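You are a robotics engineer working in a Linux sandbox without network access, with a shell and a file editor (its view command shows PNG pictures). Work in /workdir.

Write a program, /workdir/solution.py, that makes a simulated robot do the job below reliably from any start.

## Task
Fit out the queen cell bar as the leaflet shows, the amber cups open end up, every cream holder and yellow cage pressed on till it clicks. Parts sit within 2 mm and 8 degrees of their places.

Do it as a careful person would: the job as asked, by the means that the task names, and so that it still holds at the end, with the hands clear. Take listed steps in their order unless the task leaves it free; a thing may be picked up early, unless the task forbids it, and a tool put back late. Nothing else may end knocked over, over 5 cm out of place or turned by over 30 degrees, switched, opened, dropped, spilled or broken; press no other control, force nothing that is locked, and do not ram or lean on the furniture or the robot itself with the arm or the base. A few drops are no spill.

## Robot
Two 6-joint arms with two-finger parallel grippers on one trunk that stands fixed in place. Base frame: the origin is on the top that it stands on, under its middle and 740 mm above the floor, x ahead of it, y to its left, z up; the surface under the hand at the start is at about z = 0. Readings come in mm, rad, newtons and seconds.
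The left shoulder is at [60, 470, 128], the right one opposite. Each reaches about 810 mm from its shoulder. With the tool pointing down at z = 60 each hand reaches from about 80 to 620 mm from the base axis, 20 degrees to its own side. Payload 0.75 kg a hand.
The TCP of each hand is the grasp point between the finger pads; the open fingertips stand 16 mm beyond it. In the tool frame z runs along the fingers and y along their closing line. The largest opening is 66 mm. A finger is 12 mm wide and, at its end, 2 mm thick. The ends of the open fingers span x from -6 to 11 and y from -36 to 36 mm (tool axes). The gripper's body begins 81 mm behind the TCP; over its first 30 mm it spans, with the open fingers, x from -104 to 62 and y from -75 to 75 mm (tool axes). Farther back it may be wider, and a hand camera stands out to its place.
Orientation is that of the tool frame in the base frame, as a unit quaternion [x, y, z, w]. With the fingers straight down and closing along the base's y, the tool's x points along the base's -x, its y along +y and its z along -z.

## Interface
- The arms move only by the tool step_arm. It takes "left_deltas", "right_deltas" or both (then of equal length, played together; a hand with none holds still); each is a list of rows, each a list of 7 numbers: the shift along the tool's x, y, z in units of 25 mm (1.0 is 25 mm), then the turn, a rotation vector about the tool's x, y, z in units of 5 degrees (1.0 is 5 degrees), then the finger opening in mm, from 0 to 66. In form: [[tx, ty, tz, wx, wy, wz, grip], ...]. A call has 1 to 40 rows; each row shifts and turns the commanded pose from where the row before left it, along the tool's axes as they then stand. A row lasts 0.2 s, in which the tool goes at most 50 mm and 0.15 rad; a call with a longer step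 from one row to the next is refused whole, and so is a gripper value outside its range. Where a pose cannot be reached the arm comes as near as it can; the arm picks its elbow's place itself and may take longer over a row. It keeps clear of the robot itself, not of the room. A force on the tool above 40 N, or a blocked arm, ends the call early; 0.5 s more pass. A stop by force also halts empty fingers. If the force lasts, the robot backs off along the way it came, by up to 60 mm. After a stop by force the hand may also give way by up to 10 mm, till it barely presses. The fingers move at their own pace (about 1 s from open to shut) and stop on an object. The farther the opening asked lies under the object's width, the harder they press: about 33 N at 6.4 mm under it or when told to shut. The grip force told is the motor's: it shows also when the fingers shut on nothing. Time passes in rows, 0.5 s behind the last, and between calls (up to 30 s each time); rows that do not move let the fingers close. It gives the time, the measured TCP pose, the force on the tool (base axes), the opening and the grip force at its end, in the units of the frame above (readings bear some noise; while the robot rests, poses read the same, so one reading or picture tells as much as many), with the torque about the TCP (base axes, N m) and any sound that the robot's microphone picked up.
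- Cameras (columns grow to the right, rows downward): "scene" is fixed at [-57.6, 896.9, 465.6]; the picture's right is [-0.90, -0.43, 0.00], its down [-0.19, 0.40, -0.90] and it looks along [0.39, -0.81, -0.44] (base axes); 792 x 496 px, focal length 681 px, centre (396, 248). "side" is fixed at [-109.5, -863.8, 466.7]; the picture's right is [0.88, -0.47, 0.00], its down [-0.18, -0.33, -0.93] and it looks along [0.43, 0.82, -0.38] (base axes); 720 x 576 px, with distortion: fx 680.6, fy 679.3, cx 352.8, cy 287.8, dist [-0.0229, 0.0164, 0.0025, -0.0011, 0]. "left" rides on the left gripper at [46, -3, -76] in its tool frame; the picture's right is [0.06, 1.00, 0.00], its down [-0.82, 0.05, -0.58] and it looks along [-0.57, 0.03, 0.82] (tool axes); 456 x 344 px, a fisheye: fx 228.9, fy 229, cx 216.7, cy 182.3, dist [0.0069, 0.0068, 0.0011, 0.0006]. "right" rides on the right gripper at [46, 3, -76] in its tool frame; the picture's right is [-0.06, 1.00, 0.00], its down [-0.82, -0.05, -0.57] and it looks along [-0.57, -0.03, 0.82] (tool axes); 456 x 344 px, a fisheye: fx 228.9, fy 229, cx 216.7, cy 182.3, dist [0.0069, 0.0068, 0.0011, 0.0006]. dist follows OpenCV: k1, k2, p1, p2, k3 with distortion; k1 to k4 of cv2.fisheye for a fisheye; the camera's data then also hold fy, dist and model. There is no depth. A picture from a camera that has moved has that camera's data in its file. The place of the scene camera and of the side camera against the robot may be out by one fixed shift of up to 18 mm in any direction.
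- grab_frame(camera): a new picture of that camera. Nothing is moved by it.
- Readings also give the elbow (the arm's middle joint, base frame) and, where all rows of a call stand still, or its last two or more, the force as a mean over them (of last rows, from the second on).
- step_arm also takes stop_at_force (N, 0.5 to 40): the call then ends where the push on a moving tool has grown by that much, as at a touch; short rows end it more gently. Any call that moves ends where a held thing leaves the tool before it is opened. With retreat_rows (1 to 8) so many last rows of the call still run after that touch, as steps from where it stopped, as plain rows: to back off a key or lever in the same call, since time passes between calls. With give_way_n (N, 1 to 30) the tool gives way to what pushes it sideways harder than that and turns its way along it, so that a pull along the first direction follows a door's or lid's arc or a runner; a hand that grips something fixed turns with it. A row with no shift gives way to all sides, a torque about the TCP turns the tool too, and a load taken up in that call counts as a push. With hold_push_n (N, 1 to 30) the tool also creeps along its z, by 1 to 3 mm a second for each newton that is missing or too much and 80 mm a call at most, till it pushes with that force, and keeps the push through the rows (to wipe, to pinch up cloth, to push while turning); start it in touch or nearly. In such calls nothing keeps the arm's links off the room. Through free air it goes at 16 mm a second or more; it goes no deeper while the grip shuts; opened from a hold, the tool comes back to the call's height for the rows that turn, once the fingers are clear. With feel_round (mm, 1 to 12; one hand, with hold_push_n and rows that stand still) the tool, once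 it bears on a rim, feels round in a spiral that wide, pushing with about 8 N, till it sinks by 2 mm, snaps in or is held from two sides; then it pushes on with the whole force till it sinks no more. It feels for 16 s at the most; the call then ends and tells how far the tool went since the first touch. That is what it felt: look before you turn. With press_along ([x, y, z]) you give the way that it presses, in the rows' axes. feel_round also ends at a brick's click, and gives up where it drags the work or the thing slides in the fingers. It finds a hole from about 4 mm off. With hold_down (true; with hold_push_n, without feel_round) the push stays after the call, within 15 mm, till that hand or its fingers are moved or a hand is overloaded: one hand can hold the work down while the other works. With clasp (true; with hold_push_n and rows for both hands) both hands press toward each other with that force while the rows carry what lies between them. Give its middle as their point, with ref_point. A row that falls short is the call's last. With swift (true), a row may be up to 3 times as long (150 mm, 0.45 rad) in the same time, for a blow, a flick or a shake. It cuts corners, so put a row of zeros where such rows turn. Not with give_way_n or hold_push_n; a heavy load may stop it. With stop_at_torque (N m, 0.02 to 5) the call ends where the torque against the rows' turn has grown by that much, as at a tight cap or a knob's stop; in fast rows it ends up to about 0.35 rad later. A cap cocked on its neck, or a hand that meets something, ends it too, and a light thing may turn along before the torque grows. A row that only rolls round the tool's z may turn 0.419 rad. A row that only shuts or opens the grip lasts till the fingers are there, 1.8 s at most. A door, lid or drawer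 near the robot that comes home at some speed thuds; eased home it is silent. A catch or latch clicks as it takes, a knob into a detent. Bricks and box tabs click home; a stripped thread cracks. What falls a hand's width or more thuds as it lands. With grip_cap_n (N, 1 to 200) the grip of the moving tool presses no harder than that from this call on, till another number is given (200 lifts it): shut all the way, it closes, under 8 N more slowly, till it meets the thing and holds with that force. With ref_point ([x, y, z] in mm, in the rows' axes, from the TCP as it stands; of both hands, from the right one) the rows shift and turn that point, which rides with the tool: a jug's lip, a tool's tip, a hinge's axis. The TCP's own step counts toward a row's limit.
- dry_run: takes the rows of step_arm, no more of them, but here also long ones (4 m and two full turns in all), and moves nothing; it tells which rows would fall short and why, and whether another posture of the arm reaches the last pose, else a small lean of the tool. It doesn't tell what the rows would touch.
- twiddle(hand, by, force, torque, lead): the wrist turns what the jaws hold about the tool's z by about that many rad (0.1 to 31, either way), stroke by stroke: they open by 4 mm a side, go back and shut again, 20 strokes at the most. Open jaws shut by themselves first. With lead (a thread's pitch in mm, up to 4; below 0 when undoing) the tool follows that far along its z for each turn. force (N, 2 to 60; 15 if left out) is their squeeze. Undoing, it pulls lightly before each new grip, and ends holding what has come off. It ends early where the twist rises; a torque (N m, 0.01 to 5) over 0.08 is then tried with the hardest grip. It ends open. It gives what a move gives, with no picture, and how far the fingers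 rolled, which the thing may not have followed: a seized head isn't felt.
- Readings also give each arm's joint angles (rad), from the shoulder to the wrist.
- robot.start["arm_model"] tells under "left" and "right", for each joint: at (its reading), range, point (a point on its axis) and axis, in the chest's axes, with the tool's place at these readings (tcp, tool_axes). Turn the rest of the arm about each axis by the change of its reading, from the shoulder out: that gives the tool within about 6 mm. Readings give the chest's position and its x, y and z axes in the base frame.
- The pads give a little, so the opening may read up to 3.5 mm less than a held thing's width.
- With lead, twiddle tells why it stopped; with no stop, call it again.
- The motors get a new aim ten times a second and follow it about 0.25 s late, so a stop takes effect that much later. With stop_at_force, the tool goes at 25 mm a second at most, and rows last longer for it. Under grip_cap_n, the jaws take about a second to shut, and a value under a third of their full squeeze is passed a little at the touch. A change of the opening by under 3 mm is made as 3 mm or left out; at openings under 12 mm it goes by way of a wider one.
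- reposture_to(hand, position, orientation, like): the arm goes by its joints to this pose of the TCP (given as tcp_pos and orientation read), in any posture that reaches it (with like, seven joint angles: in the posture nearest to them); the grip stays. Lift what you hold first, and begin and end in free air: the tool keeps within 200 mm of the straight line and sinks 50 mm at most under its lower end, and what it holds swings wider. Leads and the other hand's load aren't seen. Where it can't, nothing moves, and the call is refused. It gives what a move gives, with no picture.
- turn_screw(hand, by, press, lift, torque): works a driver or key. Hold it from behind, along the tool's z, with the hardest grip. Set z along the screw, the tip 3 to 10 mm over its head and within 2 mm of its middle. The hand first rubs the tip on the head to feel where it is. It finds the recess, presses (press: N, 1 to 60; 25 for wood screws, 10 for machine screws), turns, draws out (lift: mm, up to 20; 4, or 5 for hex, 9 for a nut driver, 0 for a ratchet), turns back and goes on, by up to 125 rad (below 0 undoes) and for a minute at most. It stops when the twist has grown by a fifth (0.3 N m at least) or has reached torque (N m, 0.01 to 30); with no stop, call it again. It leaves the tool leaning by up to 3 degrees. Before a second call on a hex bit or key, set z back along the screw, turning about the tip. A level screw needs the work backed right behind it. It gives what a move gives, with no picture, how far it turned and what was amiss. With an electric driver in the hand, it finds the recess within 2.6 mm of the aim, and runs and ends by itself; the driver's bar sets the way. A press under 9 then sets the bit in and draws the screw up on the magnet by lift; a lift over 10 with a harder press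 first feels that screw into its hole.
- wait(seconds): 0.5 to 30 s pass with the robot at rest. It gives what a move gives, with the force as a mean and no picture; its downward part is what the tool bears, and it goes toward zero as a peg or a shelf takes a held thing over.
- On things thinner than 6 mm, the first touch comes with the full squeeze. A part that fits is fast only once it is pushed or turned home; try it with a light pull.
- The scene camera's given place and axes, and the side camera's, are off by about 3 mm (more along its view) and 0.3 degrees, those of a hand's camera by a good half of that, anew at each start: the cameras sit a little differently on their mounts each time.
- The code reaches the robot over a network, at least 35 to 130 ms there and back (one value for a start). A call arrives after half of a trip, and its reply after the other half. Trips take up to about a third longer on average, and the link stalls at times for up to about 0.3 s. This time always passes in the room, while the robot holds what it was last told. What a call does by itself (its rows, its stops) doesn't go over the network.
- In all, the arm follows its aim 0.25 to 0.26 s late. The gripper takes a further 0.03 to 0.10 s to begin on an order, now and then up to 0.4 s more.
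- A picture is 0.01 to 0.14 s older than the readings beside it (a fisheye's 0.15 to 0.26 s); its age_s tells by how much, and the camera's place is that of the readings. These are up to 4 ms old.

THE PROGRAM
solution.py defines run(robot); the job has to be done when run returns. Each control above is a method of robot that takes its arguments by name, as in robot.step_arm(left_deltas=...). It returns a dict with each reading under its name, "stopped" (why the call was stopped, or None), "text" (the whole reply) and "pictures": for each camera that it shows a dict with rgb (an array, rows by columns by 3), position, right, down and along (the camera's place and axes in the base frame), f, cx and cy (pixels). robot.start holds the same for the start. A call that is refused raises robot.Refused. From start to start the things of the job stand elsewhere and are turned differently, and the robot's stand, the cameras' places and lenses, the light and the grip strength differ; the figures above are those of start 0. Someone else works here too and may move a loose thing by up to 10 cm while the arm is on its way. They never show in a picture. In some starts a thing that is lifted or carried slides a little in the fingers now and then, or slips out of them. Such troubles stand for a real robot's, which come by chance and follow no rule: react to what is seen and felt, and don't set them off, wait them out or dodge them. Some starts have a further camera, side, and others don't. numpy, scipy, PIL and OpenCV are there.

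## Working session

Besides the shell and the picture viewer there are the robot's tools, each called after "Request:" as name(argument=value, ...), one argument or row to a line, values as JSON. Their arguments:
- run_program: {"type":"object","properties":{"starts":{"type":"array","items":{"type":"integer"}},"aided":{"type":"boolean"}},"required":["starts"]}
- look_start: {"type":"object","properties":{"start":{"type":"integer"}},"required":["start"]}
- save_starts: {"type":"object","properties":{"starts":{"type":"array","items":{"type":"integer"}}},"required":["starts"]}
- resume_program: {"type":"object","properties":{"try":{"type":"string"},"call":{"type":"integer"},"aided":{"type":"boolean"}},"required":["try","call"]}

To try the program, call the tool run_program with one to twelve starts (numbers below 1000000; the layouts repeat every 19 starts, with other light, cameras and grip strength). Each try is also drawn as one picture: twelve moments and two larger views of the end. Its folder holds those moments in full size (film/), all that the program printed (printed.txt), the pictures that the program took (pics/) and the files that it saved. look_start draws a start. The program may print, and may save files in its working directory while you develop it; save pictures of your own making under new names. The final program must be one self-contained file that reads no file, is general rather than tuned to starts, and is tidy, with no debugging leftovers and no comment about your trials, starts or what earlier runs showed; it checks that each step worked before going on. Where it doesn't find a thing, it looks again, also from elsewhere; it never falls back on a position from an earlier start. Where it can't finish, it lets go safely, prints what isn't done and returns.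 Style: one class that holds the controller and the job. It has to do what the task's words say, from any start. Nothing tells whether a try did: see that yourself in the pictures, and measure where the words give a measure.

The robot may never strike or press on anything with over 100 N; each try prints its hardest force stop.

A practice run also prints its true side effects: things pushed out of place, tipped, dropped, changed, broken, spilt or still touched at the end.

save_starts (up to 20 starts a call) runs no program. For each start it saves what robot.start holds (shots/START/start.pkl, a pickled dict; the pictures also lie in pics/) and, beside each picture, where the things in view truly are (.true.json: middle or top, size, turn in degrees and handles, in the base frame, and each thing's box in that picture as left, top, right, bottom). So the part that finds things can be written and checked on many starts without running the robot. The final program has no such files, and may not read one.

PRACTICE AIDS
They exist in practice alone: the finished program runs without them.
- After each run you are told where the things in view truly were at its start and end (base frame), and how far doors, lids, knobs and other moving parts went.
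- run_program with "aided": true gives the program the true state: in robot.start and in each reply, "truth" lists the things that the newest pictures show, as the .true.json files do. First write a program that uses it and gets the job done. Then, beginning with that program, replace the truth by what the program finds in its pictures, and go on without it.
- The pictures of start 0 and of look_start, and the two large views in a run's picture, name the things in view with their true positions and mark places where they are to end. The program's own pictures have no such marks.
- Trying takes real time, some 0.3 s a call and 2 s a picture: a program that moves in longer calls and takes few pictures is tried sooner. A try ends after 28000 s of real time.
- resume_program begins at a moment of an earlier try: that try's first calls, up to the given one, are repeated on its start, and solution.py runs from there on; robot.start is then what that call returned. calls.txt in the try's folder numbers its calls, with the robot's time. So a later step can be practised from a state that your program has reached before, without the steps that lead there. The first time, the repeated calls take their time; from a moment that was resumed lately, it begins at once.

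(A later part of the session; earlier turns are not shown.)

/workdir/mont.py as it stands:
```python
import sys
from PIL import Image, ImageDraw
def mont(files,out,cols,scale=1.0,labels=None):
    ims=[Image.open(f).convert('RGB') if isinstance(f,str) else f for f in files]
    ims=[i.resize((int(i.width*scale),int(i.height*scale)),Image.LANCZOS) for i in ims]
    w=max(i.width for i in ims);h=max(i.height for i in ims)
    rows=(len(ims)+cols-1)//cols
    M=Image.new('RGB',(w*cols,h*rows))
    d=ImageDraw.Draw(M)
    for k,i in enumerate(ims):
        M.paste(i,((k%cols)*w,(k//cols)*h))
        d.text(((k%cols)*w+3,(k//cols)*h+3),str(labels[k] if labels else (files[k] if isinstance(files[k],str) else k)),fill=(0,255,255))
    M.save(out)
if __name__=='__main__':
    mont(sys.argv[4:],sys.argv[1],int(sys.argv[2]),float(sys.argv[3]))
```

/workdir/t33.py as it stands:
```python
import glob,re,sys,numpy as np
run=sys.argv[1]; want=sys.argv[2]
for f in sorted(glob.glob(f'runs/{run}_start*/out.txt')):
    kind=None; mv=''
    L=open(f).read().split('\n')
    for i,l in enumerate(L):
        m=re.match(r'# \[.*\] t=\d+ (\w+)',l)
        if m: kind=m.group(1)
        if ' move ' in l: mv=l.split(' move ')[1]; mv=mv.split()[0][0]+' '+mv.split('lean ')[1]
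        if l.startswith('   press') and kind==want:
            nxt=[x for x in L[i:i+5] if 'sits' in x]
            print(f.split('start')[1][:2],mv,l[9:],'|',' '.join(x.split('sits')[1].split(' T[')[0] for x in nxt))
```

```bash
cd /workdir && python3 t33.py 028 holder | cut -c1-260 | head -24; echo; python3 t33.py 028 cage | cut -c1-260 | head -30
```

```text
20 l 0 -> S75 h-180 tilt 0 c0.5 -1:-0.4,1.5,4.6/0 0:-0.2,1.3,4.6/3 3:-0.3,1.2,4.4/6 6:-0.6,1.3,3.8/9 9:-0.5,1.4,2.3/9 12:-0.5,1.4,1.2/14 15:-0.8,1.4,-1.2/16! 18:-1.3,1.3,-1.9/22 99:-1.2,1.6,-1.6/-4 |  True [-0.8  0.2 -0.8] t3 sc 604
20 l 0 -> S25 h-180 tilt 0 c0.7 -1:-0.1,-0.2,7.1/2 0:0.7,-0.2,5.7/1 3:0.7,-0.2,5.6/4 6:0.6,-0.2,5.5/7 9:0.8,-0.3,5.2/10 12:0.6,1.0,1.2/12 15:0.5,1.2,0.6/18 18:0.3,1.2,0.2/22 21:0.2,1.4,-0.9/24 24:-1.1,1.6,-4.4/24! 99:-0.9,1.6,-4.1/4 |  True [-0.8  0.  -0.6] t2
20 r 0 -> S-25 h-180 tilt 0 c0.3 -1:-0.7,-0.1,6.7/-0 0:-0.5,-0.3,4.4/7 3:-0.5,-0.3,4.4/5 6:-0.4,-0.3,4.3/8 9:-0.4,-0.3,4.0/10 12:-0.3,-0.4,2.0/13 15:-1.1,-0.4,-1.2/18! 18:-1.2,-0.4,-1.3/22 99:-1.3,-0.4,-1.1/4 |  True [-0.3 -0.1 -0.1] t1 sc 674
20 r 0 -> S-75 h0 tilt 0 c0.3 -1:-0.1,0.2,7.2/-1 0:-0.4,-0.1,7.0/0 3:-0.1,0.1,6.5/3 6:-0.5,-0.0,4.7/4 9:-0.2,0.0,3.0/9 12:-0.3,-0.2,2.2/12 15:0.5,-0.2,-0.7/13! 18:0.7,-0.2,-0.9/17 99:0.6,-0.2,-0.7/-2 |  True [-0.  -0.3  0.8] t7 sc 666
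23 l 0 -> S75 h0 tilt 0 c0.3 -1:-0.0,-0.2,7.0/2 0:-0.4,0.7,6.1/0 3:0.2,-0.1,5.3/3 6:0.6,-0.0,4.1/6 9:0.3,-0.1,3.1/11 12:0.3,0.0,1.9/12 15:0.5,-0.1,-1.2/15! 18:1.1,-0.2,-1.8/21 99:0.9,-0.2,-1.8/3 |  True [0.2 0.1 0.3] t5 sc 552
23 l 0 -> S25 h0 tilt 0 c0.8 -1:0.5,0.3,7.8/-2 0:0.9,0.3,7.9/-0 3:0.5,0.1,7.7/2 6:0.7,-0.2,4.6/3 9:0.7,-0.1,3.3/7 12:0.8,-0.2,1.2/10 15:0.9,-0.3,0.6/14 18:1.4,-0.4,-2.1/16! 21:1.5,-0.3,-2.2/18 99:1.3,-0.5,-2.1/-1 |  True [0.2 0.1 0.7] t5 sc 537
23 l 0 -> S-25 h-180 tilt 0 c0.7 -1:0.1,-0.2,5.6/0 0:0.1,-0.2,5.4/2 3:0.1,-0.3,4.5/0 6:0.2,-0.3,3.6/5 9:0.2,-0.3,3.4/9 12:0.2,-0.2,2.4/6 15:0.2,-0.3,1.3/15 18:-0.3,-0.4,-1.3/17! 21:-0.4,-0.4,-1.8/22 99:-0.6,-0.4,-1.6/4 |  True [-0.8 -0.1 -0.9] t3 sc 513
23 r 0 -> S-75 h-180 tilt 0 c0.3 -1:0.1,-0.4,5.8/3 0:0.1,-0.5,5.3/2 3:-1.1,-0.0,4.0/4 6:-1.0,-0.2,3.3/7 9:-1.0,-0.1,1.7/10 12:-1.2,-0.4,0.8/16 15:-1.7,-0.1,-2.0/16! 18:-1.9,-0.1,-2.3/23 99:-1.9,-0.2,-2.2/-0 |  True [-0.4 -0.1 -0.6] t3 sc 455
24 l 0 -> S75 h0 tilt 0 c0.4 -1:-0.4,0.2,7.9/-2 0:0.1,0.5,7.7/-1 3:0.2,-0.1,6.4/1 6:1.3,0.5,3.3/4 9:1.3,0.3,2.3/8 12:1.2,0.5,1.3/11 15:1.4,0.5,-2.3/13! 18:1.3,0.5,-2.2/15 99:1.3,0.5,-2.1/-0 |  True [-0.4  0.1  1.3] t8 sc 596
24 r 0 -> S25 h0 tilt 0 c0.5 -1:0.2,-0.3,6.9/1 0:0.7,-0.0,5.8/0 3:0.7,-0.1,4.7/2 6:0.7,-0.3,4.1/5 9:0.7,-0.1,3.6/8 12:0.6,-0.1,1.9/12 15:0.7,-0.1,1.4/15 18:0.6,-0.0,-1.4/16! 21:0.6,-0.0,-1.5/19 99:0.7,-0.1,-1.4/2 |  True [0.2 0.  0.7] t3 sc 762
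24 r 0 -> S-25 h-180 tilt 0 c0.5 -1:-0.0,0.5,6.7/2 0:0.2,-0.2,5.4/0 3:-0.2,0.7,4.4/4 6:-0.8,0.6,3.1/8 9:-0.8,0.7,2.1/12 12:-1.0,0.7,-0.8/12! 15:-1.7,0.8,-1.7/20 99:-1.7,0.8,-1.7/1 |  True [-0.4  0.  -0.5] t1 sc 695
24 r 0 -> S-75 h0 tilt 0 c0.4 -1:0.4,-0.3,5.4/2 0:0.5,-0.0,4.6/2 3:0.5,-0.2,4.1/6 6:0.5,-0.4,2.7/8 9:0.5,-0.2,1.9/14 12:0.7,-0.3,-1.5/13! 15:0.7,-0.3,-1.5/18 99:0.8,-0.3,-1.5/2 |  True [0.4 0.1 0.3] t2 sc 658
25 l 0 -> S75 h0 tilt 0 c2.6 -1:-0.0,0.1,4.5/0 0:0.2,0.0,3.4/3 3:0.1,0.2,3.7/-1 6:0.0,0.0,1.5/4 9:-0.0,0.1,0.6/11 12:0.3,0.2,-0.1/12 15:0.3,0.2,-0.1/14 18:1.0,0.1,-3.3/18! 21:1.0,0.1,-3.4/22 99:1.0,0.0,-3.2/5 |  True [ 0.4  0.1 -0.7] t2 sc 336
25 r 0 -> S25 h0 tilt 0 c0.4 -1:0.8,-0.1,5.7/2 0:0.8,-0.0,5.5/4 3:0.8,-0.1,4.8/5 6:0.8,0.0,3.7/9 9:0.9,0.1,3.3/11 12:1.2,0.0,1.5/13 15:1.3,-0.2,-0.6/13! 18:1.3,-0.1,-1.4/18 99:1.4,-0.2,-1.4/-2 |  True [ 0.3  0.  -0. ] t4 sc 703
25 r 0 -> S-25 h0 tilt 0 c0.3 -1:-0.0,-0.5,6.6/-3 0:1.0,-0.1,6.5/0 3:0.6,-0.1,5.3/1 6:0.8,-0.3,3.0/5 9:0.7,-0.3,1.8/9 12:0.6,-0.4,0.3/13 15:0.6,-0.4,-0.0/15 18:1.6,-0.3,-2.8/16! 21:1.8,-0.2,-3.2/23 99:1.9,-0.2,-3.2/-3 |  True [ 0.3 -0.  -0.1] t3 sc 674
25 r 0 -> S-75 h-180 tilt 0 c0.5 -1:-0.9,0.3,5.1/4 0:-1.0,0.3,5.0/4 3:-0.9,0.3,4.8/6 6:-1.1,0.2,4.1/8 9:-1.1,0.2,3.8/10 12:-1.1,0.2,3.1/8 15:-1.2,0.2,1.6/13 18:-1.1,0.3,-0.7/13! 21:-1.5,0.2,-1.7/24 99:-1.4,0.2,-1.7/2 |  True [-0.6 -0.  -0.9] t3 sc 630
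26 l 0 -> S75 h0 tilt 0 c0.5 -1:-0.3,-0.7,5.5/0 0:-1.2,-0.3,5.0/0 3:-1.5,0.6,3.4/6 6:-1.4,0.3,3.4/4 9:-1.4,0.1,3.4/9 12:-2.7,-0.0,1.1/9 15:-3.1,0.2,-1.2/13 18:-3.0,0.1,-1.3/21 21:-3.0,0.2,-1.3/18 24:-2.8,-0.1,-4.0/24 27:-2.7,-0.1,-4.2/25 99:-3.2,1.4,-3.0/-2 | 
26 r 0 -> S-25 h-180 tilt 0 c0.1 -1:0.6,0.8,7.9/9 0:0.6,0.8,7.9/8 3:0.8,0.6,6.8/10 6:0.8,0.6,6.8/10 9:0.8,0.6,6.8/11 12:0.6,0.5,6.4/14 15:0.5,0.6,3.5/16! 18:0.6,0.6,3.4/22 99:0.5,0.7,3.4/3 |  True [-0.7  0.  -0.9] t3 sc 590
26 l 0 -> S75 h-180 tilt 0 c0.9 -1:-0.1,-0.1,7.3/-1 0:0.8,-1.8,7.2/0 3:-0.3,0.1,5.4/1 6:-0.6,-0.8,3.1/6 9:-0.6,-0.8,2.7/7 12:-0.7,-0.8,2.4/8 15:-0.8,-0.9,0.2/12 18:-1.0,-0.7,-0.6/15 21:-1.7,-0.7,-3.1/17! 24:-1.8,-0.9,-4.8/23 99:-1.8,-1.0,-5.0/4 |  True [-0.8  
26 r 0 -> S25 h-180 tilt 0 c0.3 -1:0.3,0.1,8.3/-1 0:0.7,0.7,8.2/1 3:-0.5,1.0,6.7/2 6:-0.4,1.0,6.0/3 9:-0.4,1.0,4.6/7 12:-0.4,1.1,3.1/12 15:-0.4,1.0,2.6/12 18:-0.6,1.3,-0.6/15! 21:-0.7,1.3,-1.0/21 99:-0.8,1.4,-0.9/0 |  True [-0.1  0.1 -0.3] t2 sc 661
26 r 0 -> S-75 h-180 tilt 0 c0.2 -1:-1.2,0.6,6.6/-1 0:0.8,1.3,6.4/-1 3:0.0,-0.1,4.5/0 6:-0.2,-0.3,4.1/4 9:-1.1,0.9,2.5/7 12:-1.2,0.8,0.8/11 15:-1.2,0.8,-0.1/14 18:-1.7,0.9,-2.8/16! 21:-1.8,0.9,-3.3/22 99:-1.9,1.0,-3.2/-1 |  True [-0.9 -0.  -0.9] t3 sc 589
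27 l 0 -> S75 h-180 tilt 0 c3.4 -1:0.0,-0.0,6.2/-1 0:-0.4,0.8,4.5/0 3:-0.9,2.1,4.4/2 6:-1.0,1.9,4.3/6 9:-1.0,1.8,4.3/12 12:-0.8,1.8,3.9/14 15:0.1,0.7,0.1/14 18:-1.2,-0.3,-0.3/16 21:-1.5,-0.4,-0.6/18 24:-1.5,-0.3,-1.2/23 27:-3.7,-0.5,-5.8/25! 99:-3.3,-0.3,-5.7/
27 r 0 -> S25 h0 tilt 0 c0.4 -1:-0.7,-0.8,6.0/1 0:0.4,-0.2,5.5/3 3:0.6,-0.7,4.3/5 6:0.4,-0.4,3.3/10 9:0.4,-0.4,1.8/12 12:0.6,-0.5,0.9/13 15:1.0,-0.6,-1.7/13! 18:1.0,-0.6,-1.9/22 99:1.2,-0.8,-1.6/-1 |  True [ 0.7 -0.1 -0.5] t4 sc 563
27 r 0 -> S-25 h0 tilt 0 c0.8 -1:0.4,0.8,7.5/-2 0:0.1,0.2,7.5/-1 3:0.0,-1.0,7.8/1 6:0.0,-1.0,7.7/2 9:0.2,-1.3,5.7/1 12:0.6,-0.7,3.3/6 15:0.6,-0.5,1.7/11 18:0.5,-0.5,-0.0/16 21:0.8,-0.5,-2.1/16! 24:1.2,-0.3,-2.8/20 99:1.5,-0.6,-2.5/-3 |  True [0.1 0.  0.3] t7 s

20 r 0 -> S-25 h0 tilt 0 c0.4 -1:0.3,-0.2,5.7/-0 0:-0.0,-0.6,4.0/0 3:0.3,-0.3,1.1/-0 6:0.4,-0.1,0.8/10 9:0.4,0.0,0.7/11 12:0.5,0.1,0.7/12 15:0.3,0.1,0.5/14 18:0.5,-0.1,-0.3/19! 21:0.5,-0.1,-0.4/23 99:0.5,-0.1,0.1/-0 |  True [-0.7  0.   1.7] t1 sc 918
20 r 0 -> S-75 h0 tilt 0 c0.6 -1:0.2,0.2,5.5/-1 0:-1.3,0.2,3.9/2 3:-0.6,-0.6,2.9/4 6:-0.6,-0.8,0.4/9 9:-0.6,-0.7,0.2/14 12:-0.5,-0.6,0.2/12 15:-0.1,-0.6,-0.7/15! 18:-0.2,-0.3,-0.9/23 99:-0.3,-0.3,-0.6/-5 |  True [-1.2  0.1  2.1] t3 sc 952
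20 r 0 -> S25 h0 tilt 0 c0.9 -1:0.2,-0.2,6.7/-2 0:0.0,1.8,6.2/1 3:-0.5,-0.6,1.5/3 6:-0.1,-0.2,1.3/5 9:0.3,0.2,1.1/13 12:0.4,0.3,1.0/15 15:0.3,0.3,1.0/14 18:0.5,0.2,-0.2/15! 21:0.4,0.1,-0.2/18 99:0.2,0.1,0.1/-3 |  True [-1.2  0.1  2.6] t2 sc 961
20 l 0 -> S75 h-180 tilt 0 c0.2 -1:-1.3,2.1,4.5/-2 0:-1.1,0.6,3.2/-0 3:-0.9,0.5,3.2/2 6:-0.7,0.4,2.0/1 9:-0.7,0.3,1.9/5 12:-0.8,0.3,1.7/8 15:-0.8,0.2,1.6/13 18:-0.8,0.4,1.5/14 21:-1.0,0.8,0.6/23! 24:-1.0,0.7,0.5/24 99:-1.0,0.9,0.7/-4 |  True [-0.5 -0.4  0.5] t
23 r 0 -> S-75 h-180 tilt 0 c0.3 -1:0.2,0.8,8.1/-0 0:0.1,0.9,8.1/0 3:-0.1,0.4,7.4/1 6:-0.6,-2.0,3.9/2 9:-0.7,-0.5,0.7/4 12:-0.6,-0.4,0.5/15 15:-0.6,-0.2,0.4/14 18:-0.6,0.0,-0.7/16! 21:-0.6,-0.0,-0.8/22 99:-0.5,0.0,-0.6/2 |  True [0.5 0.  0.9] t1 sc 632
23 r 0 -> S-25 h-180 tilt 0 c0.3 -1:-0.0,-0.4,7.2/-1 0:1.8,0.3,8.0/0 3:1.2,-0.6,7.7/1 6:0.9,-1.1,5.4/2 9:-0.7,-0.7,1.8/7 12:-0.7,-0.6,1.6/12 15:-0.6,-0.6,1.5/15 18:-0.7,-0.3,0.8/20! 21:-0.6,-0.3,0.7/20 99:-0.6,-0.4,0.8/1 |  True [0.4 0.  0.2] t1 sc 758
23 r 0 -> S25 h-180 tilt 0 c0.6 -1:-0.1,-0.5,5.2/1 0:-0.9,-0.5,2.1/1 3:-1.0,-0.5,1.7/4 6:-0.8,0.3,1.6/9 9:-0.5,-0.0,1.5/12 12:-0.9,-0.5,0.3/15! 15:-1.0,-0.5,0.2/22 99:-0.8,-0.6,0.4/4 |  True [ 0.3 -0.2  0.5] t1 sc 870
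23 r 0 -> S75 h0 tilt 0 c0.5 -1:0.0,1.0,7.2/0 0:0.2,2.0,6.5/-0 3:0.8,0.5,3.7/-0 6:-0.3,-0.2,1.6/1 9:-0.2,-0.1,0.9/11 12:-0.3,0.1,0.8/12 15:0.0,0.4,-0.4/16! 18:0.1,0.6,-0.5/24 99:0.2,0.5,-0.3/-0 |  True [-0.1 -0.3  1.1] t2 sc 1034
24 r 0 -> S-75 h0 tilt 0 c0.5 -1:0.1,0.2,7.4/3 0:0.6,0.2,6.2/2 3:-0.3,-0.6,2.8/3 6:-0.3,-0.4,1.0/5 9:-0.3,-0.2,0.8/13 12:-0.1,-0.0,0.7/17 15:-0.0,0.1,-0.4/18! 18:0.6,0.3,-0.5/23 99:0.7,0.2,-0.3/-3 |  True [-0.7  0.   1.3] t1 sc 1059
24 r 0 -> S75 h0 tilt 0 c0.3 -1:1.0,-0.6,6.1/-4 0:1.3,2.6,6.7/2 3:0.3,0.5,2.9/4 6:0.4,0.1,2.0/3 9:-0.0,0.3,0.6/6 12:0.1,0.3,0.5/9 15:0.1,0.4,0.4/14 18:0.1,0.0,-0.6/15! 21:0.2,0.1,-0.6/19 99:0.2,0.1,-0.5/-0 |  True [-1.1  0.2  1.3] t2 sc 1068
24 r 0 -> S-25 h0 tilt 0 c0.4 -1:-1.8,-0.3,5.3/-2 0:-1.0,-0.0,3.0/-1 3:-0.4,0.2,1.9/2 6:-0.1,0.4,1.5/11 9:-0.0,0.4,1.5/12 12:-0.0,0.4,1.4/13 15:-0.5,0.3,0.6/14! 18:-0.3,0.2,0.6/23 99:-0.3,0.3,0.7/3 |  True [-0.7 -0.   1. ] t2 sc 1015
24 r 0 -> S25 h0 tilt 0 c0.5 -1:0.5,0.1,5.9/1 0:0.8,0.0,4.2/1 3:0.1,0.0,2.2/7 6:0.2,0.0,2.2/7 9:0.5,0.2,2.1/12 12:0.4,0.3,2.0/14 15:0.1,0.3,0.9/16! 18:0.2,0.4,0.8/23 99:0.2,0.3,0.9/1 |  True [-0.9 -0.   1.8] t2 sc 1135
25 r 0 -> S25 h-180 tilt 0 c0.3 -1:0.1,0.5,6.2/2 0:-0.5,-0.8,5.7/0 3:-0.3,-0.3,5.2/2 6:-0.8,-0.1,2.9/4 9:-0.6,0.0,2.7/11 12:-0.8,0.1,2.5/15 15:-0.8,0.1,2.4/16 18:-0.6,0.2,1.3/19! 21:-0.6,0.5,0.5/25 99:-0.6,0.5,0.5/3 |  True [ 0.3 -0.2  0.8] t0 sc 1154
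25 r 0 -> S-75 h0 tilt 0 c0.2 -1:0.3,-0.1,5.6/4 0:0.4,-0.1,5.5/5 3:0.4,-0.1,5.5/8 6:0.4,-0.1,5.5/8 9:-0.3,-0.4,5.2/12 12:-0.2,-0.3,5.0/19 15:-0.3,-0.3,4.9/20 18:-0.6,-0.3,4.7/23 21:-0.9,-0.6,4.6/25 24:-3.7,-0.6,2.4/25 27:-2.0,-0.5,-3.3/20! 99:-1.8,-0.4,-3.2/4 
25 r 0 -> S-25 h-180 tilt 0 c0.4 -1:-0.2,0.2,6.0/2 0:-0.6,-0.4,5.4/1 3:-0.3,0.3,3.5/0 6:-0.3,0.1,2.3/10 9:-0.1,0.1,2.2/15 12:-0.1,0.1,2.1/15 15:-0.3,0.6,1.1/18! 18:-0.4,0.4,1.0/21 99:-0.2,0.4,1.1/2 |  True [ 0.4 -0.2  0.1] t0 sc 1132
25 r 0 -> S75 h-180 tilt 0 c0.3 -1:0.1,0.3,6.8/3 0:0.5,0.5,6.5/1 3:0.3,-0.4,5.3/1 6:-0.4,-0.5,1.5/5 9:-0.1,0.0,1.2/14 12:-0.0,0.5,0.3/17! 15:-0.0,0.5,0.3/18 99:-0.1,0.5,0.3/1 |  True [ 0.5 -0.6  1.1] t0 sc 1070
26 r 0 -> S-75 h0 tilt 0 c0.3 -1:-0.0,0.6,8.0/-2 0:-2.6,-2.4,7.7/-1 3:-0.4,0.2,7.6/1 6:-1.4,-0.9,4.6/2 9:-0.3,-1.0,1.6/4 12:-0.3,-0.8,1.1/13 15:-0.2,-0.8,0.9/14 18:-0.2,-0.4,-0.1/17! 21:-0.0,-0.3,-0.5/20 99:-0.1,-0.3,-0.4/-1 |  True [-0.3 -0.1  0.1] t1 sc 906
26 r 0 -> S-25 h0 tilt 0 c0.4 -1:0.4,1.3,9.2/-2 0:3.0,1.1,6.9/-0 3:1.7,0.9,4.6/2 6:1.7,0.9,4.6/4 9:1.6,0.8,4.5/10 12:1.6,0.7,4.4/14 15:2.2,1.3,4.1/18 18:3.5,0.9,3.8/17 21:3.9,0.9,3.5/19 24:4.1,1.0,3.3/21 27:-0.2,-0.9,-4.9/21! 99:-0.4,-0.8,-4.8/1 |  True [-0.8 
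26 r 0 -> S25 h0 tilt 0 c0.5 -1:0.3,0.3,6.2/-1 0:-0.5,0.9,5.2/2 3:0.0,-1.3,1.2/4 6:0.2,-1.2,1.0/8 9:0.2,-1.1,0.8/13 12:0.0,-1.2,0.7/13 15:0.0,-0.7,-0.2/15! 18:0.2,-0.4,-0.3/19 99:0.1,-0.3,-0.3/5 |  True [-1.1 -0.2  1.5] t2 sc 884
26 r 0 -> S75 h0 tilt 0 c0.7 -1:0.1,0.2,8.5/0 0:0.1,-0.8,8.4/-2 3:-0.7,-0.1,8.2/0 6:-1.1,-0.6,4.6/2 9:-0.9,-0.8,0.1/8 12:-0.8,0.0,-1.2/11! 15:-0.8,-0.0,-1.2/15 99:-0.8,0.1,-1.1/-4 |  True [-1.  -0.4  0.9] t2 sc 938
27 r 0 -> S-25 h0 tilt 0 c0.3 -1:0.2,0.6,6.8/-0 0:-1.1,-0.3,6.7/0 3:-0.4,0.1,5.9/2 6:-1.2,-0.8,3.6/2 9:-0.8,-0.9,0.7/12 12:-0.8,-0.2,-0.6/16! 15:-0.8,-0.2,-0.7/19 99:-0.6,-0.2,-0.4/4 |  True [-0.6 -0.1  0.6] t2 sc 978
27 r 0 -> S25 h0 tilt 0 c0.6 -1:-0.7,0.5,6.8/-1 0:0.2,2.0,5.8/1 3:-0.4,-0.1,3.4/2 6:-0.3,-0.2,1.1/4 9:-0.1,0.1,1.0/11 12:-0.3,-0.0,1.0/10 15:-0.2,-0.0,0.8/13 18:-0.3,0.1,0.7/17 21:-0.3,-0.2,-0.2/20! 24:-0.3,-0.0,-0.5/24 99:-0.1,-0.2,-0.2/-2 |  True [-0.6  0.  
27 r 0 -> S-75 h-180 tilt 0 c0.3 -1:-0.2,-0.3,5.3/-1 0:-1.1,0.2,4.0/2 3:-0.0,0.7,3.9/1 6:-0.3,0.2,3.2/4 9:-0.3,-0.1,1.4/8 12:-0.4,-0.0,1.4/12 15:-0.4,0.0,1.1/14 18:-0.4,-0.0,1.1/16 21:-0.3,0.4,0.2/16! 24:-0.6,0.4,0.1/20 99:-0.3,0.3,0.6/-3 |  True [-0.1 -0.2  0
27 r 0 -> S75 h0 tilt 0 c0.5 -1:0.2,0.0,6.3/2 0:1.4,0.8,5.8/0 3:0.3,1.2,5.2/3 6:-0.5,-0.4,1.4/4 9:-0.2,0.0,0.9/14 12:-0.3,0.2,0.9/11 15:-0.3,0.3,0.8/16 18:-0.3,-0.1,-0.4/16! 21:-0.2,0.0,-0.5/22 99:0.2,-0.1,-0.1/2 |  True [-0.7 -0.1  1.6] t2 sc 1023
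28 l 0 -> S25 h0 tilt 0 c0.3 -1:-0.1,0.1,8.3/2 0:-0.2,0.6,7.5/-0 3:-0.2,1.6,5.2/-0 6:0.0,0.7,1.7/9 9:-0.2,0.3,1.5/12 12:-0.1,0.3,1.5/12 15:-0.1,0.5,-0.1/15! 18:0.0,-0.2,-0.6/20 99:0.3,-0.0,-0.5/1 |  True [-0.3  0.   1. ] t2 sc 1020
28 r 0 -> S-75 h-180 tilt 0 c0.6 -1:0.2,-0.2,7.7/2 0:-0.7,1.2,7.4/2 3:-0.7,-2.0,4.7/1 6:-0.7,-1.8,4.6/6 9:-0.1,0.2,1.4/6 12:-0.0,0.0,1.3/11 15:-0.0,0.0,1.2/16 18:0.1,0.1,0.3/17! 21:-0.0,0.2,0.1/22 99:-0.4,0.6,-0.0/-1 |  True [-0.6  0.1 -0.7] t0 sc 883
28 r 0 -> S-25 h-180 tilt 0 c0.3 -1:0.2,-0.2,5.7/1 0:0.1,-0.1,5.4/1 3:0.3,-0.5,3.1/1 6:0.5,-0.0,2.9/11 9:0.5,0.0,2.8/14 12:0.5,-0.0,2.7/13 15:-0.4,-0.6,1.3/16! 18:-0.2,-0.7,-1.4/17 99:-0.5,-0.5,-1.5/-1 |  True [-0.6  0.   0.2] t0 sc 1009
28 r 0 -> S75 h-180 tilt 0 c0.6 -1:-0.4,-0.0,6.8/0 0:-1.2,0.1,5.3/3 3:-0.2,-0.3,2.6/6 6:-0.4,0.6,2.4/10 9:-0.2,0.7,2.3/11 12:-0.3,0.7,2.3/15 15:-0.3,0.4,2.2/13 18:0.1,-0.1,1.2/18! 21:0.1,0.2,-1.9/22 99:-0.2,0.5,-2.1/2 |  True [-0.7  0.1  0.9] t1 sc 1068
31 r 0 -> S-75 h0 tilt 0 c0.4 -1:-1.1,0.1,5.7/2 0:0.5,-1.2,4.5/2 3:0.1,-0.7,3.4/3 6:-0.3,-0.1,1.0/6 9:-0.3,0.0,0.9/9 12:-0.2,0.0,0.7/15 15:0.1,0.1,-0.3/16! 18:-0.1,-0.2,-0.4/17 99:-0.0,-0.2,-0.3/1 |  True [-0.3 -0.1  0.8] t1 sc 1049
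31 r 0 -> S-25 h0 tilt 0 c0.6 -1:-0.0,0.6,6.2/-1 0:0.4,1.1,6.4/1 3:0.8,0.4,6.1/2 6:-0.1,-0.3,2.9/3 9:-0.0,-0.3,2.6/6 12:-0.0,-0.2,2.4/11 15:-0.1,-0.3,2.3/15 18:-0.2,-0.3,1.2/16! 21:-0.2,-0.3,1.2/23 99:-0.3,-0.3,1.3/2 |  True [-0.2 -0.2  0.7] t1 sc 1106
```

```bash
cd /workdir && python3 t33.py 028 cup | cut -c1-220 | head -14; cat devlib.py | head -70
```

```text
20 l 15 -> S75 h0 tilt 0 c0.5 -1:0.1,-0.6,5.0/-1 0:1.0,-1.0,4.2/2 3:1.5,-0.5,3.8/6 6:1.6,0.3,3.1/7 9:2.0,0.9,-1.1/10 99:2.0,0.8,-1.0/1 |  True [0.7 0.4 1. ] t3 sc 371
20 l 15 -> S25 h-180 tilt 0 c0.7 -1:-0.2,0.8,5.9/2 0:0.4,1.4,5.8/0 3:-2.1,0.3,3.1/2 6:-1.7,1.7,-0.0/7 99:-1.6,1.8,-0.4/-1 |  True [-0.6  0.3  0.6] t2 sc 447
20 l 15 -> S-25 h-180 tilt 0 c1.1 -1:0.4,-0.2,6.4/-0 0:0.5,-0.8,6.5/1 3:-0.9,-0.1,5.8/3 6:-0.9,0.1,5.4/7 9:-0.4,0.4,4.5/9 12:-1.6,1.0,-0.0/10 99:-1.3,0.6,0.2/-1 |  True [-0.5 -0.5 -0.8] t2 sc 409
20 l 15 -> S-75 h160 tilt 0 c1.5 -1:0.1,0.3,7.6/-0 0:-0.5,0.1,7.4/-1 3:-1.3,-1.6,7.6/3 6:-3.0,-1.7,7.2/3 9:-4.3,-1.0,6.5/9 12:-5.5,-0.6,5.0/10 15:-6.5,1.0,-0.3/15 99:-6.3,1.2,0.1/1 |  True [-3.   0.  -1.3] t8 sc 308  Tru
23 l 15 -> S75 h0 tilt 0 c0.6 -1:0.3,0.7,5.5/2 0:-0.0,0.1,5.4/0 3:2.0,0.4,3.9/4 6:0.3,0.3,0.2/5 99:0.3,0.4,0.2/-0 |  True [0.4 0.5 0.1] t2 sc 383
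23 l 15 -> S25 h0 tilt 0 c0.9 -1:0.2,0.4,6.9/-0 0:1.3,0.4,5.8/0 3:0.9,-0.1,5.1/4 6:-0.8,0.2,2.3/4 9:1.0,0.0,1.4/6 12:1.5,0.1,-0.2/10 99:1.4,0.1,-0.1/-0 |  True [0.5 0.  0.6] t3 sc 373
23 l 15 -> S-25 h0 tilt 0 c1.1 -1:-0.4,0.1,8.4/-0 0:1.8,2.2,9.0/0 3:5.7,2.3,7.1/2 6:6.0,2.0,6.6/9 9:6.5,2.4,4.7/7 12:7.2,3.6,0.5/10 99:7.0,5.4,1.0/-1 |  False [-1.5  0.1  1.3] t3 sc -99  False [-1.2  0.1 -0.5] t7 sc -77
23 r 15 -> S-25 h0 tilt 0 c0.5 -1:-0.2,0.1,6.5/1 0:-0.6,0.2,6.4/1 3:1.4,-0.6,4.2/2 6:0.8,-0.3,3.4/9 9:0.6,-0.3,1.1/10 12:1.6,-0.4,-1.5/11 99:1.6,-0.4,-1.3/-0 |  True [ 0.5 -0.2  1.2] t4 sc 306
23 r 15 -> S-75 h0 tilt 0 c0.5 -1:-0.8,0.1,7.0/-3 0:0.1,0.1,6.5/0 3:0.8,-0.1,4.9/2 6:0.2,-0.2,1.7/7 9:1.0,-0.4,0.6/10 99:1.0,-0.2,0.6/3 |  True [0.5 0.  1. ] t4 sc 304  True [ 0.6  0.  -0.3] t1 sc 301  True [ 0.4 -0.1  0
24 r 15 -> S75 h0 tilt 0 c0.3 -1:-0.2,-0.3,6.5/-1 0:-0.8,-0.6,6.7/-0 3:-0.0,-0.6,6.1/3 6:0.3,-0.8,5.3/7 9:0.6,-0.8,2.0/9 12:1.3,-0.4,-0.6/13 99:1.2,-0.2,-0.6/3 |  True [ 0.6 -0.4 -0.3] t2 sc 405
24 l 15 -> S25 h-180 tilt 0 c0.8 -1:-0.5,0.7,5.6/-2 0:0.4,1.3,4.7/-1 3:-0.8,-0.4,2.6/2 6:-0.7,-0.5,2.0/5 9:-0.9,-0.3,0.5/9 99:-1.7,-0.2,4.4/-2 |  True [-1.   0.1 -0.5] t2 sc 378
24 l 15 -> S-25 h140 tilt 0 c4.5 -1:0.4,0.1,5.9/0 0:0.2,-0.4,5.6/1 3:-0.2,-0.2,5.0/1 6:-0.6,-0.0,4.1/1 9:-0.5,-0.1,3.5/8 12:-1.3,0.7,2.6/4 15:-2.3,1.5,-1.3/16 99:-2.6,1.6,-0.8/-3 |  True [-0.7  0.4  1. ] t7 sc 317
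24 l 25 -> S-75 h120 tilt 0 c6.6 -1:-0.1,0.4,7.3/0 0:0.2,0.5,4.6/1 3:-0.3,0.8,4.3/-0 6:-0.5,0.3,3.8/8 9:-0.6,0.2,3.4/11 12:-1.3,0.8,2.5/12 15:-3.5,3.6,-0.8/11 99:-3.4,4.3,0.2/-1 |  True [-0.4 -0.   2. ] t4 sc 300  True [
25 l 15 -> S75 h-180 tilt 0 c1.1 -1:-0.9,0.9,6.4/-1 0:-0.5,-0.2,6.4/1 3:-2.5,-0.6,5.0/2 6:-2.1,-0.7,4.4/6 9:-3.3,-0.4,0.6/10 99:-3.3,-0.4,0.7/2 |  True [0.1 0.2 1.3] t5 sc 409
import pickle, glob, sys, time, os, numpy as np
np.set_printoptions(precision=2,suppress=True,linewidth=200)
def source(): return ''.join(open(f).read() for f in sorted(glob.glob('/workdir/src/*.py')))
def load():
    open('/workdir/built.py','w').write(source())
    import importlib,built; return importlib.reload(built)
class Fake:
    def __init__(s,start): s.start=start
from types import SimpleNamespace as Record
from PIL import Image, ImageDraw
from mont import mont
def replay(M,run,only=None):
    L=pickle.load(open(f'/workdir/runs/{run}/log.pkl','rb'))
    if int(run[:3])<=21: M.LINK_FLEX=np.array([0.0, 0.5, 2.5, 4.0, 4.0, 0.0]) * 1e-3
    J=M.QueenCellBar(Fake(L['start']))
    for h,a in J.arms.items():
        if h in L['lens']: a.lens=Record(**L['lens'][h])
        a.calibration=L['cal'][h].copy(); a.finger_fit=Record(x=a.calibration[10:].copy(),information=np.diag([25,25,25,1e7,1e7,1e7]))
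    J.jig=L['jig']
    V=[]
    for i,e in enumerate(L['views']):
        if only is not None and i not in only: V.append(None); continue
        a=J.arms[e['hand']]
        v=Record(arm=a,lens=a.lens,q=e['q'],image=(e['image'] if e['image'].ndim==3 else M.cv2.imdecode(e['image'],1)).astype(np.float32),opening=e['opening'],e=e)
        V.append(J.place_view(v)); v.tones=J.tones(v)
    return J,V,L
def pil(v): return Image.fromarray(np.clip(v.image,0,255).astype(np.uint8))
def from_pics(M,run,only,cals=None):
    """views rebuilt from a run's pics (uncalibrated)"""
    import json
    start=pickle.load(open('/workdir/shots/0/start.pkl','rb'))
    J=M.QueenCellBar(Fake(start))
    fs=sorted(glob.glob(f'/workdir/runs/{run}/pics/*.png'),key=lambda f:int(os.path.basename(f).split('_')[0]))
    fs=[f for f in fs if not os.path.basename(f).startswith('000') and ('left' in f or 'right' in f)]
    V={}
    for i in sorted(set(only)|set(range(14))):
        f=fs[i]; d=json.load(open(f[:-3]+'json')); a=J.arms['left' if 'left' in f else 'right']
        d['rgb']=np.asarray(Image.open(f).convert('RGB'))
        axes=M.nearest_rotation(np.array([d['right'],d['down'],d['along']]).T)
        if a.lens is None:
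            J.make_view(a,{**start['pictures'][a.hand],**{k:d[k] for k in ('f','fy','cx','cy','dist','rgb')}}); a.table_tones=[]
        ha=axes@a.lens.axes.T; a.q=J.posture(a,np.array(d['position'])-ha@a.lens.place,ha)
        J.reply={**J.reply,a.hand+'_opening':66.0}
        V[i]=J.make_view(a,d)
    return J,V
```

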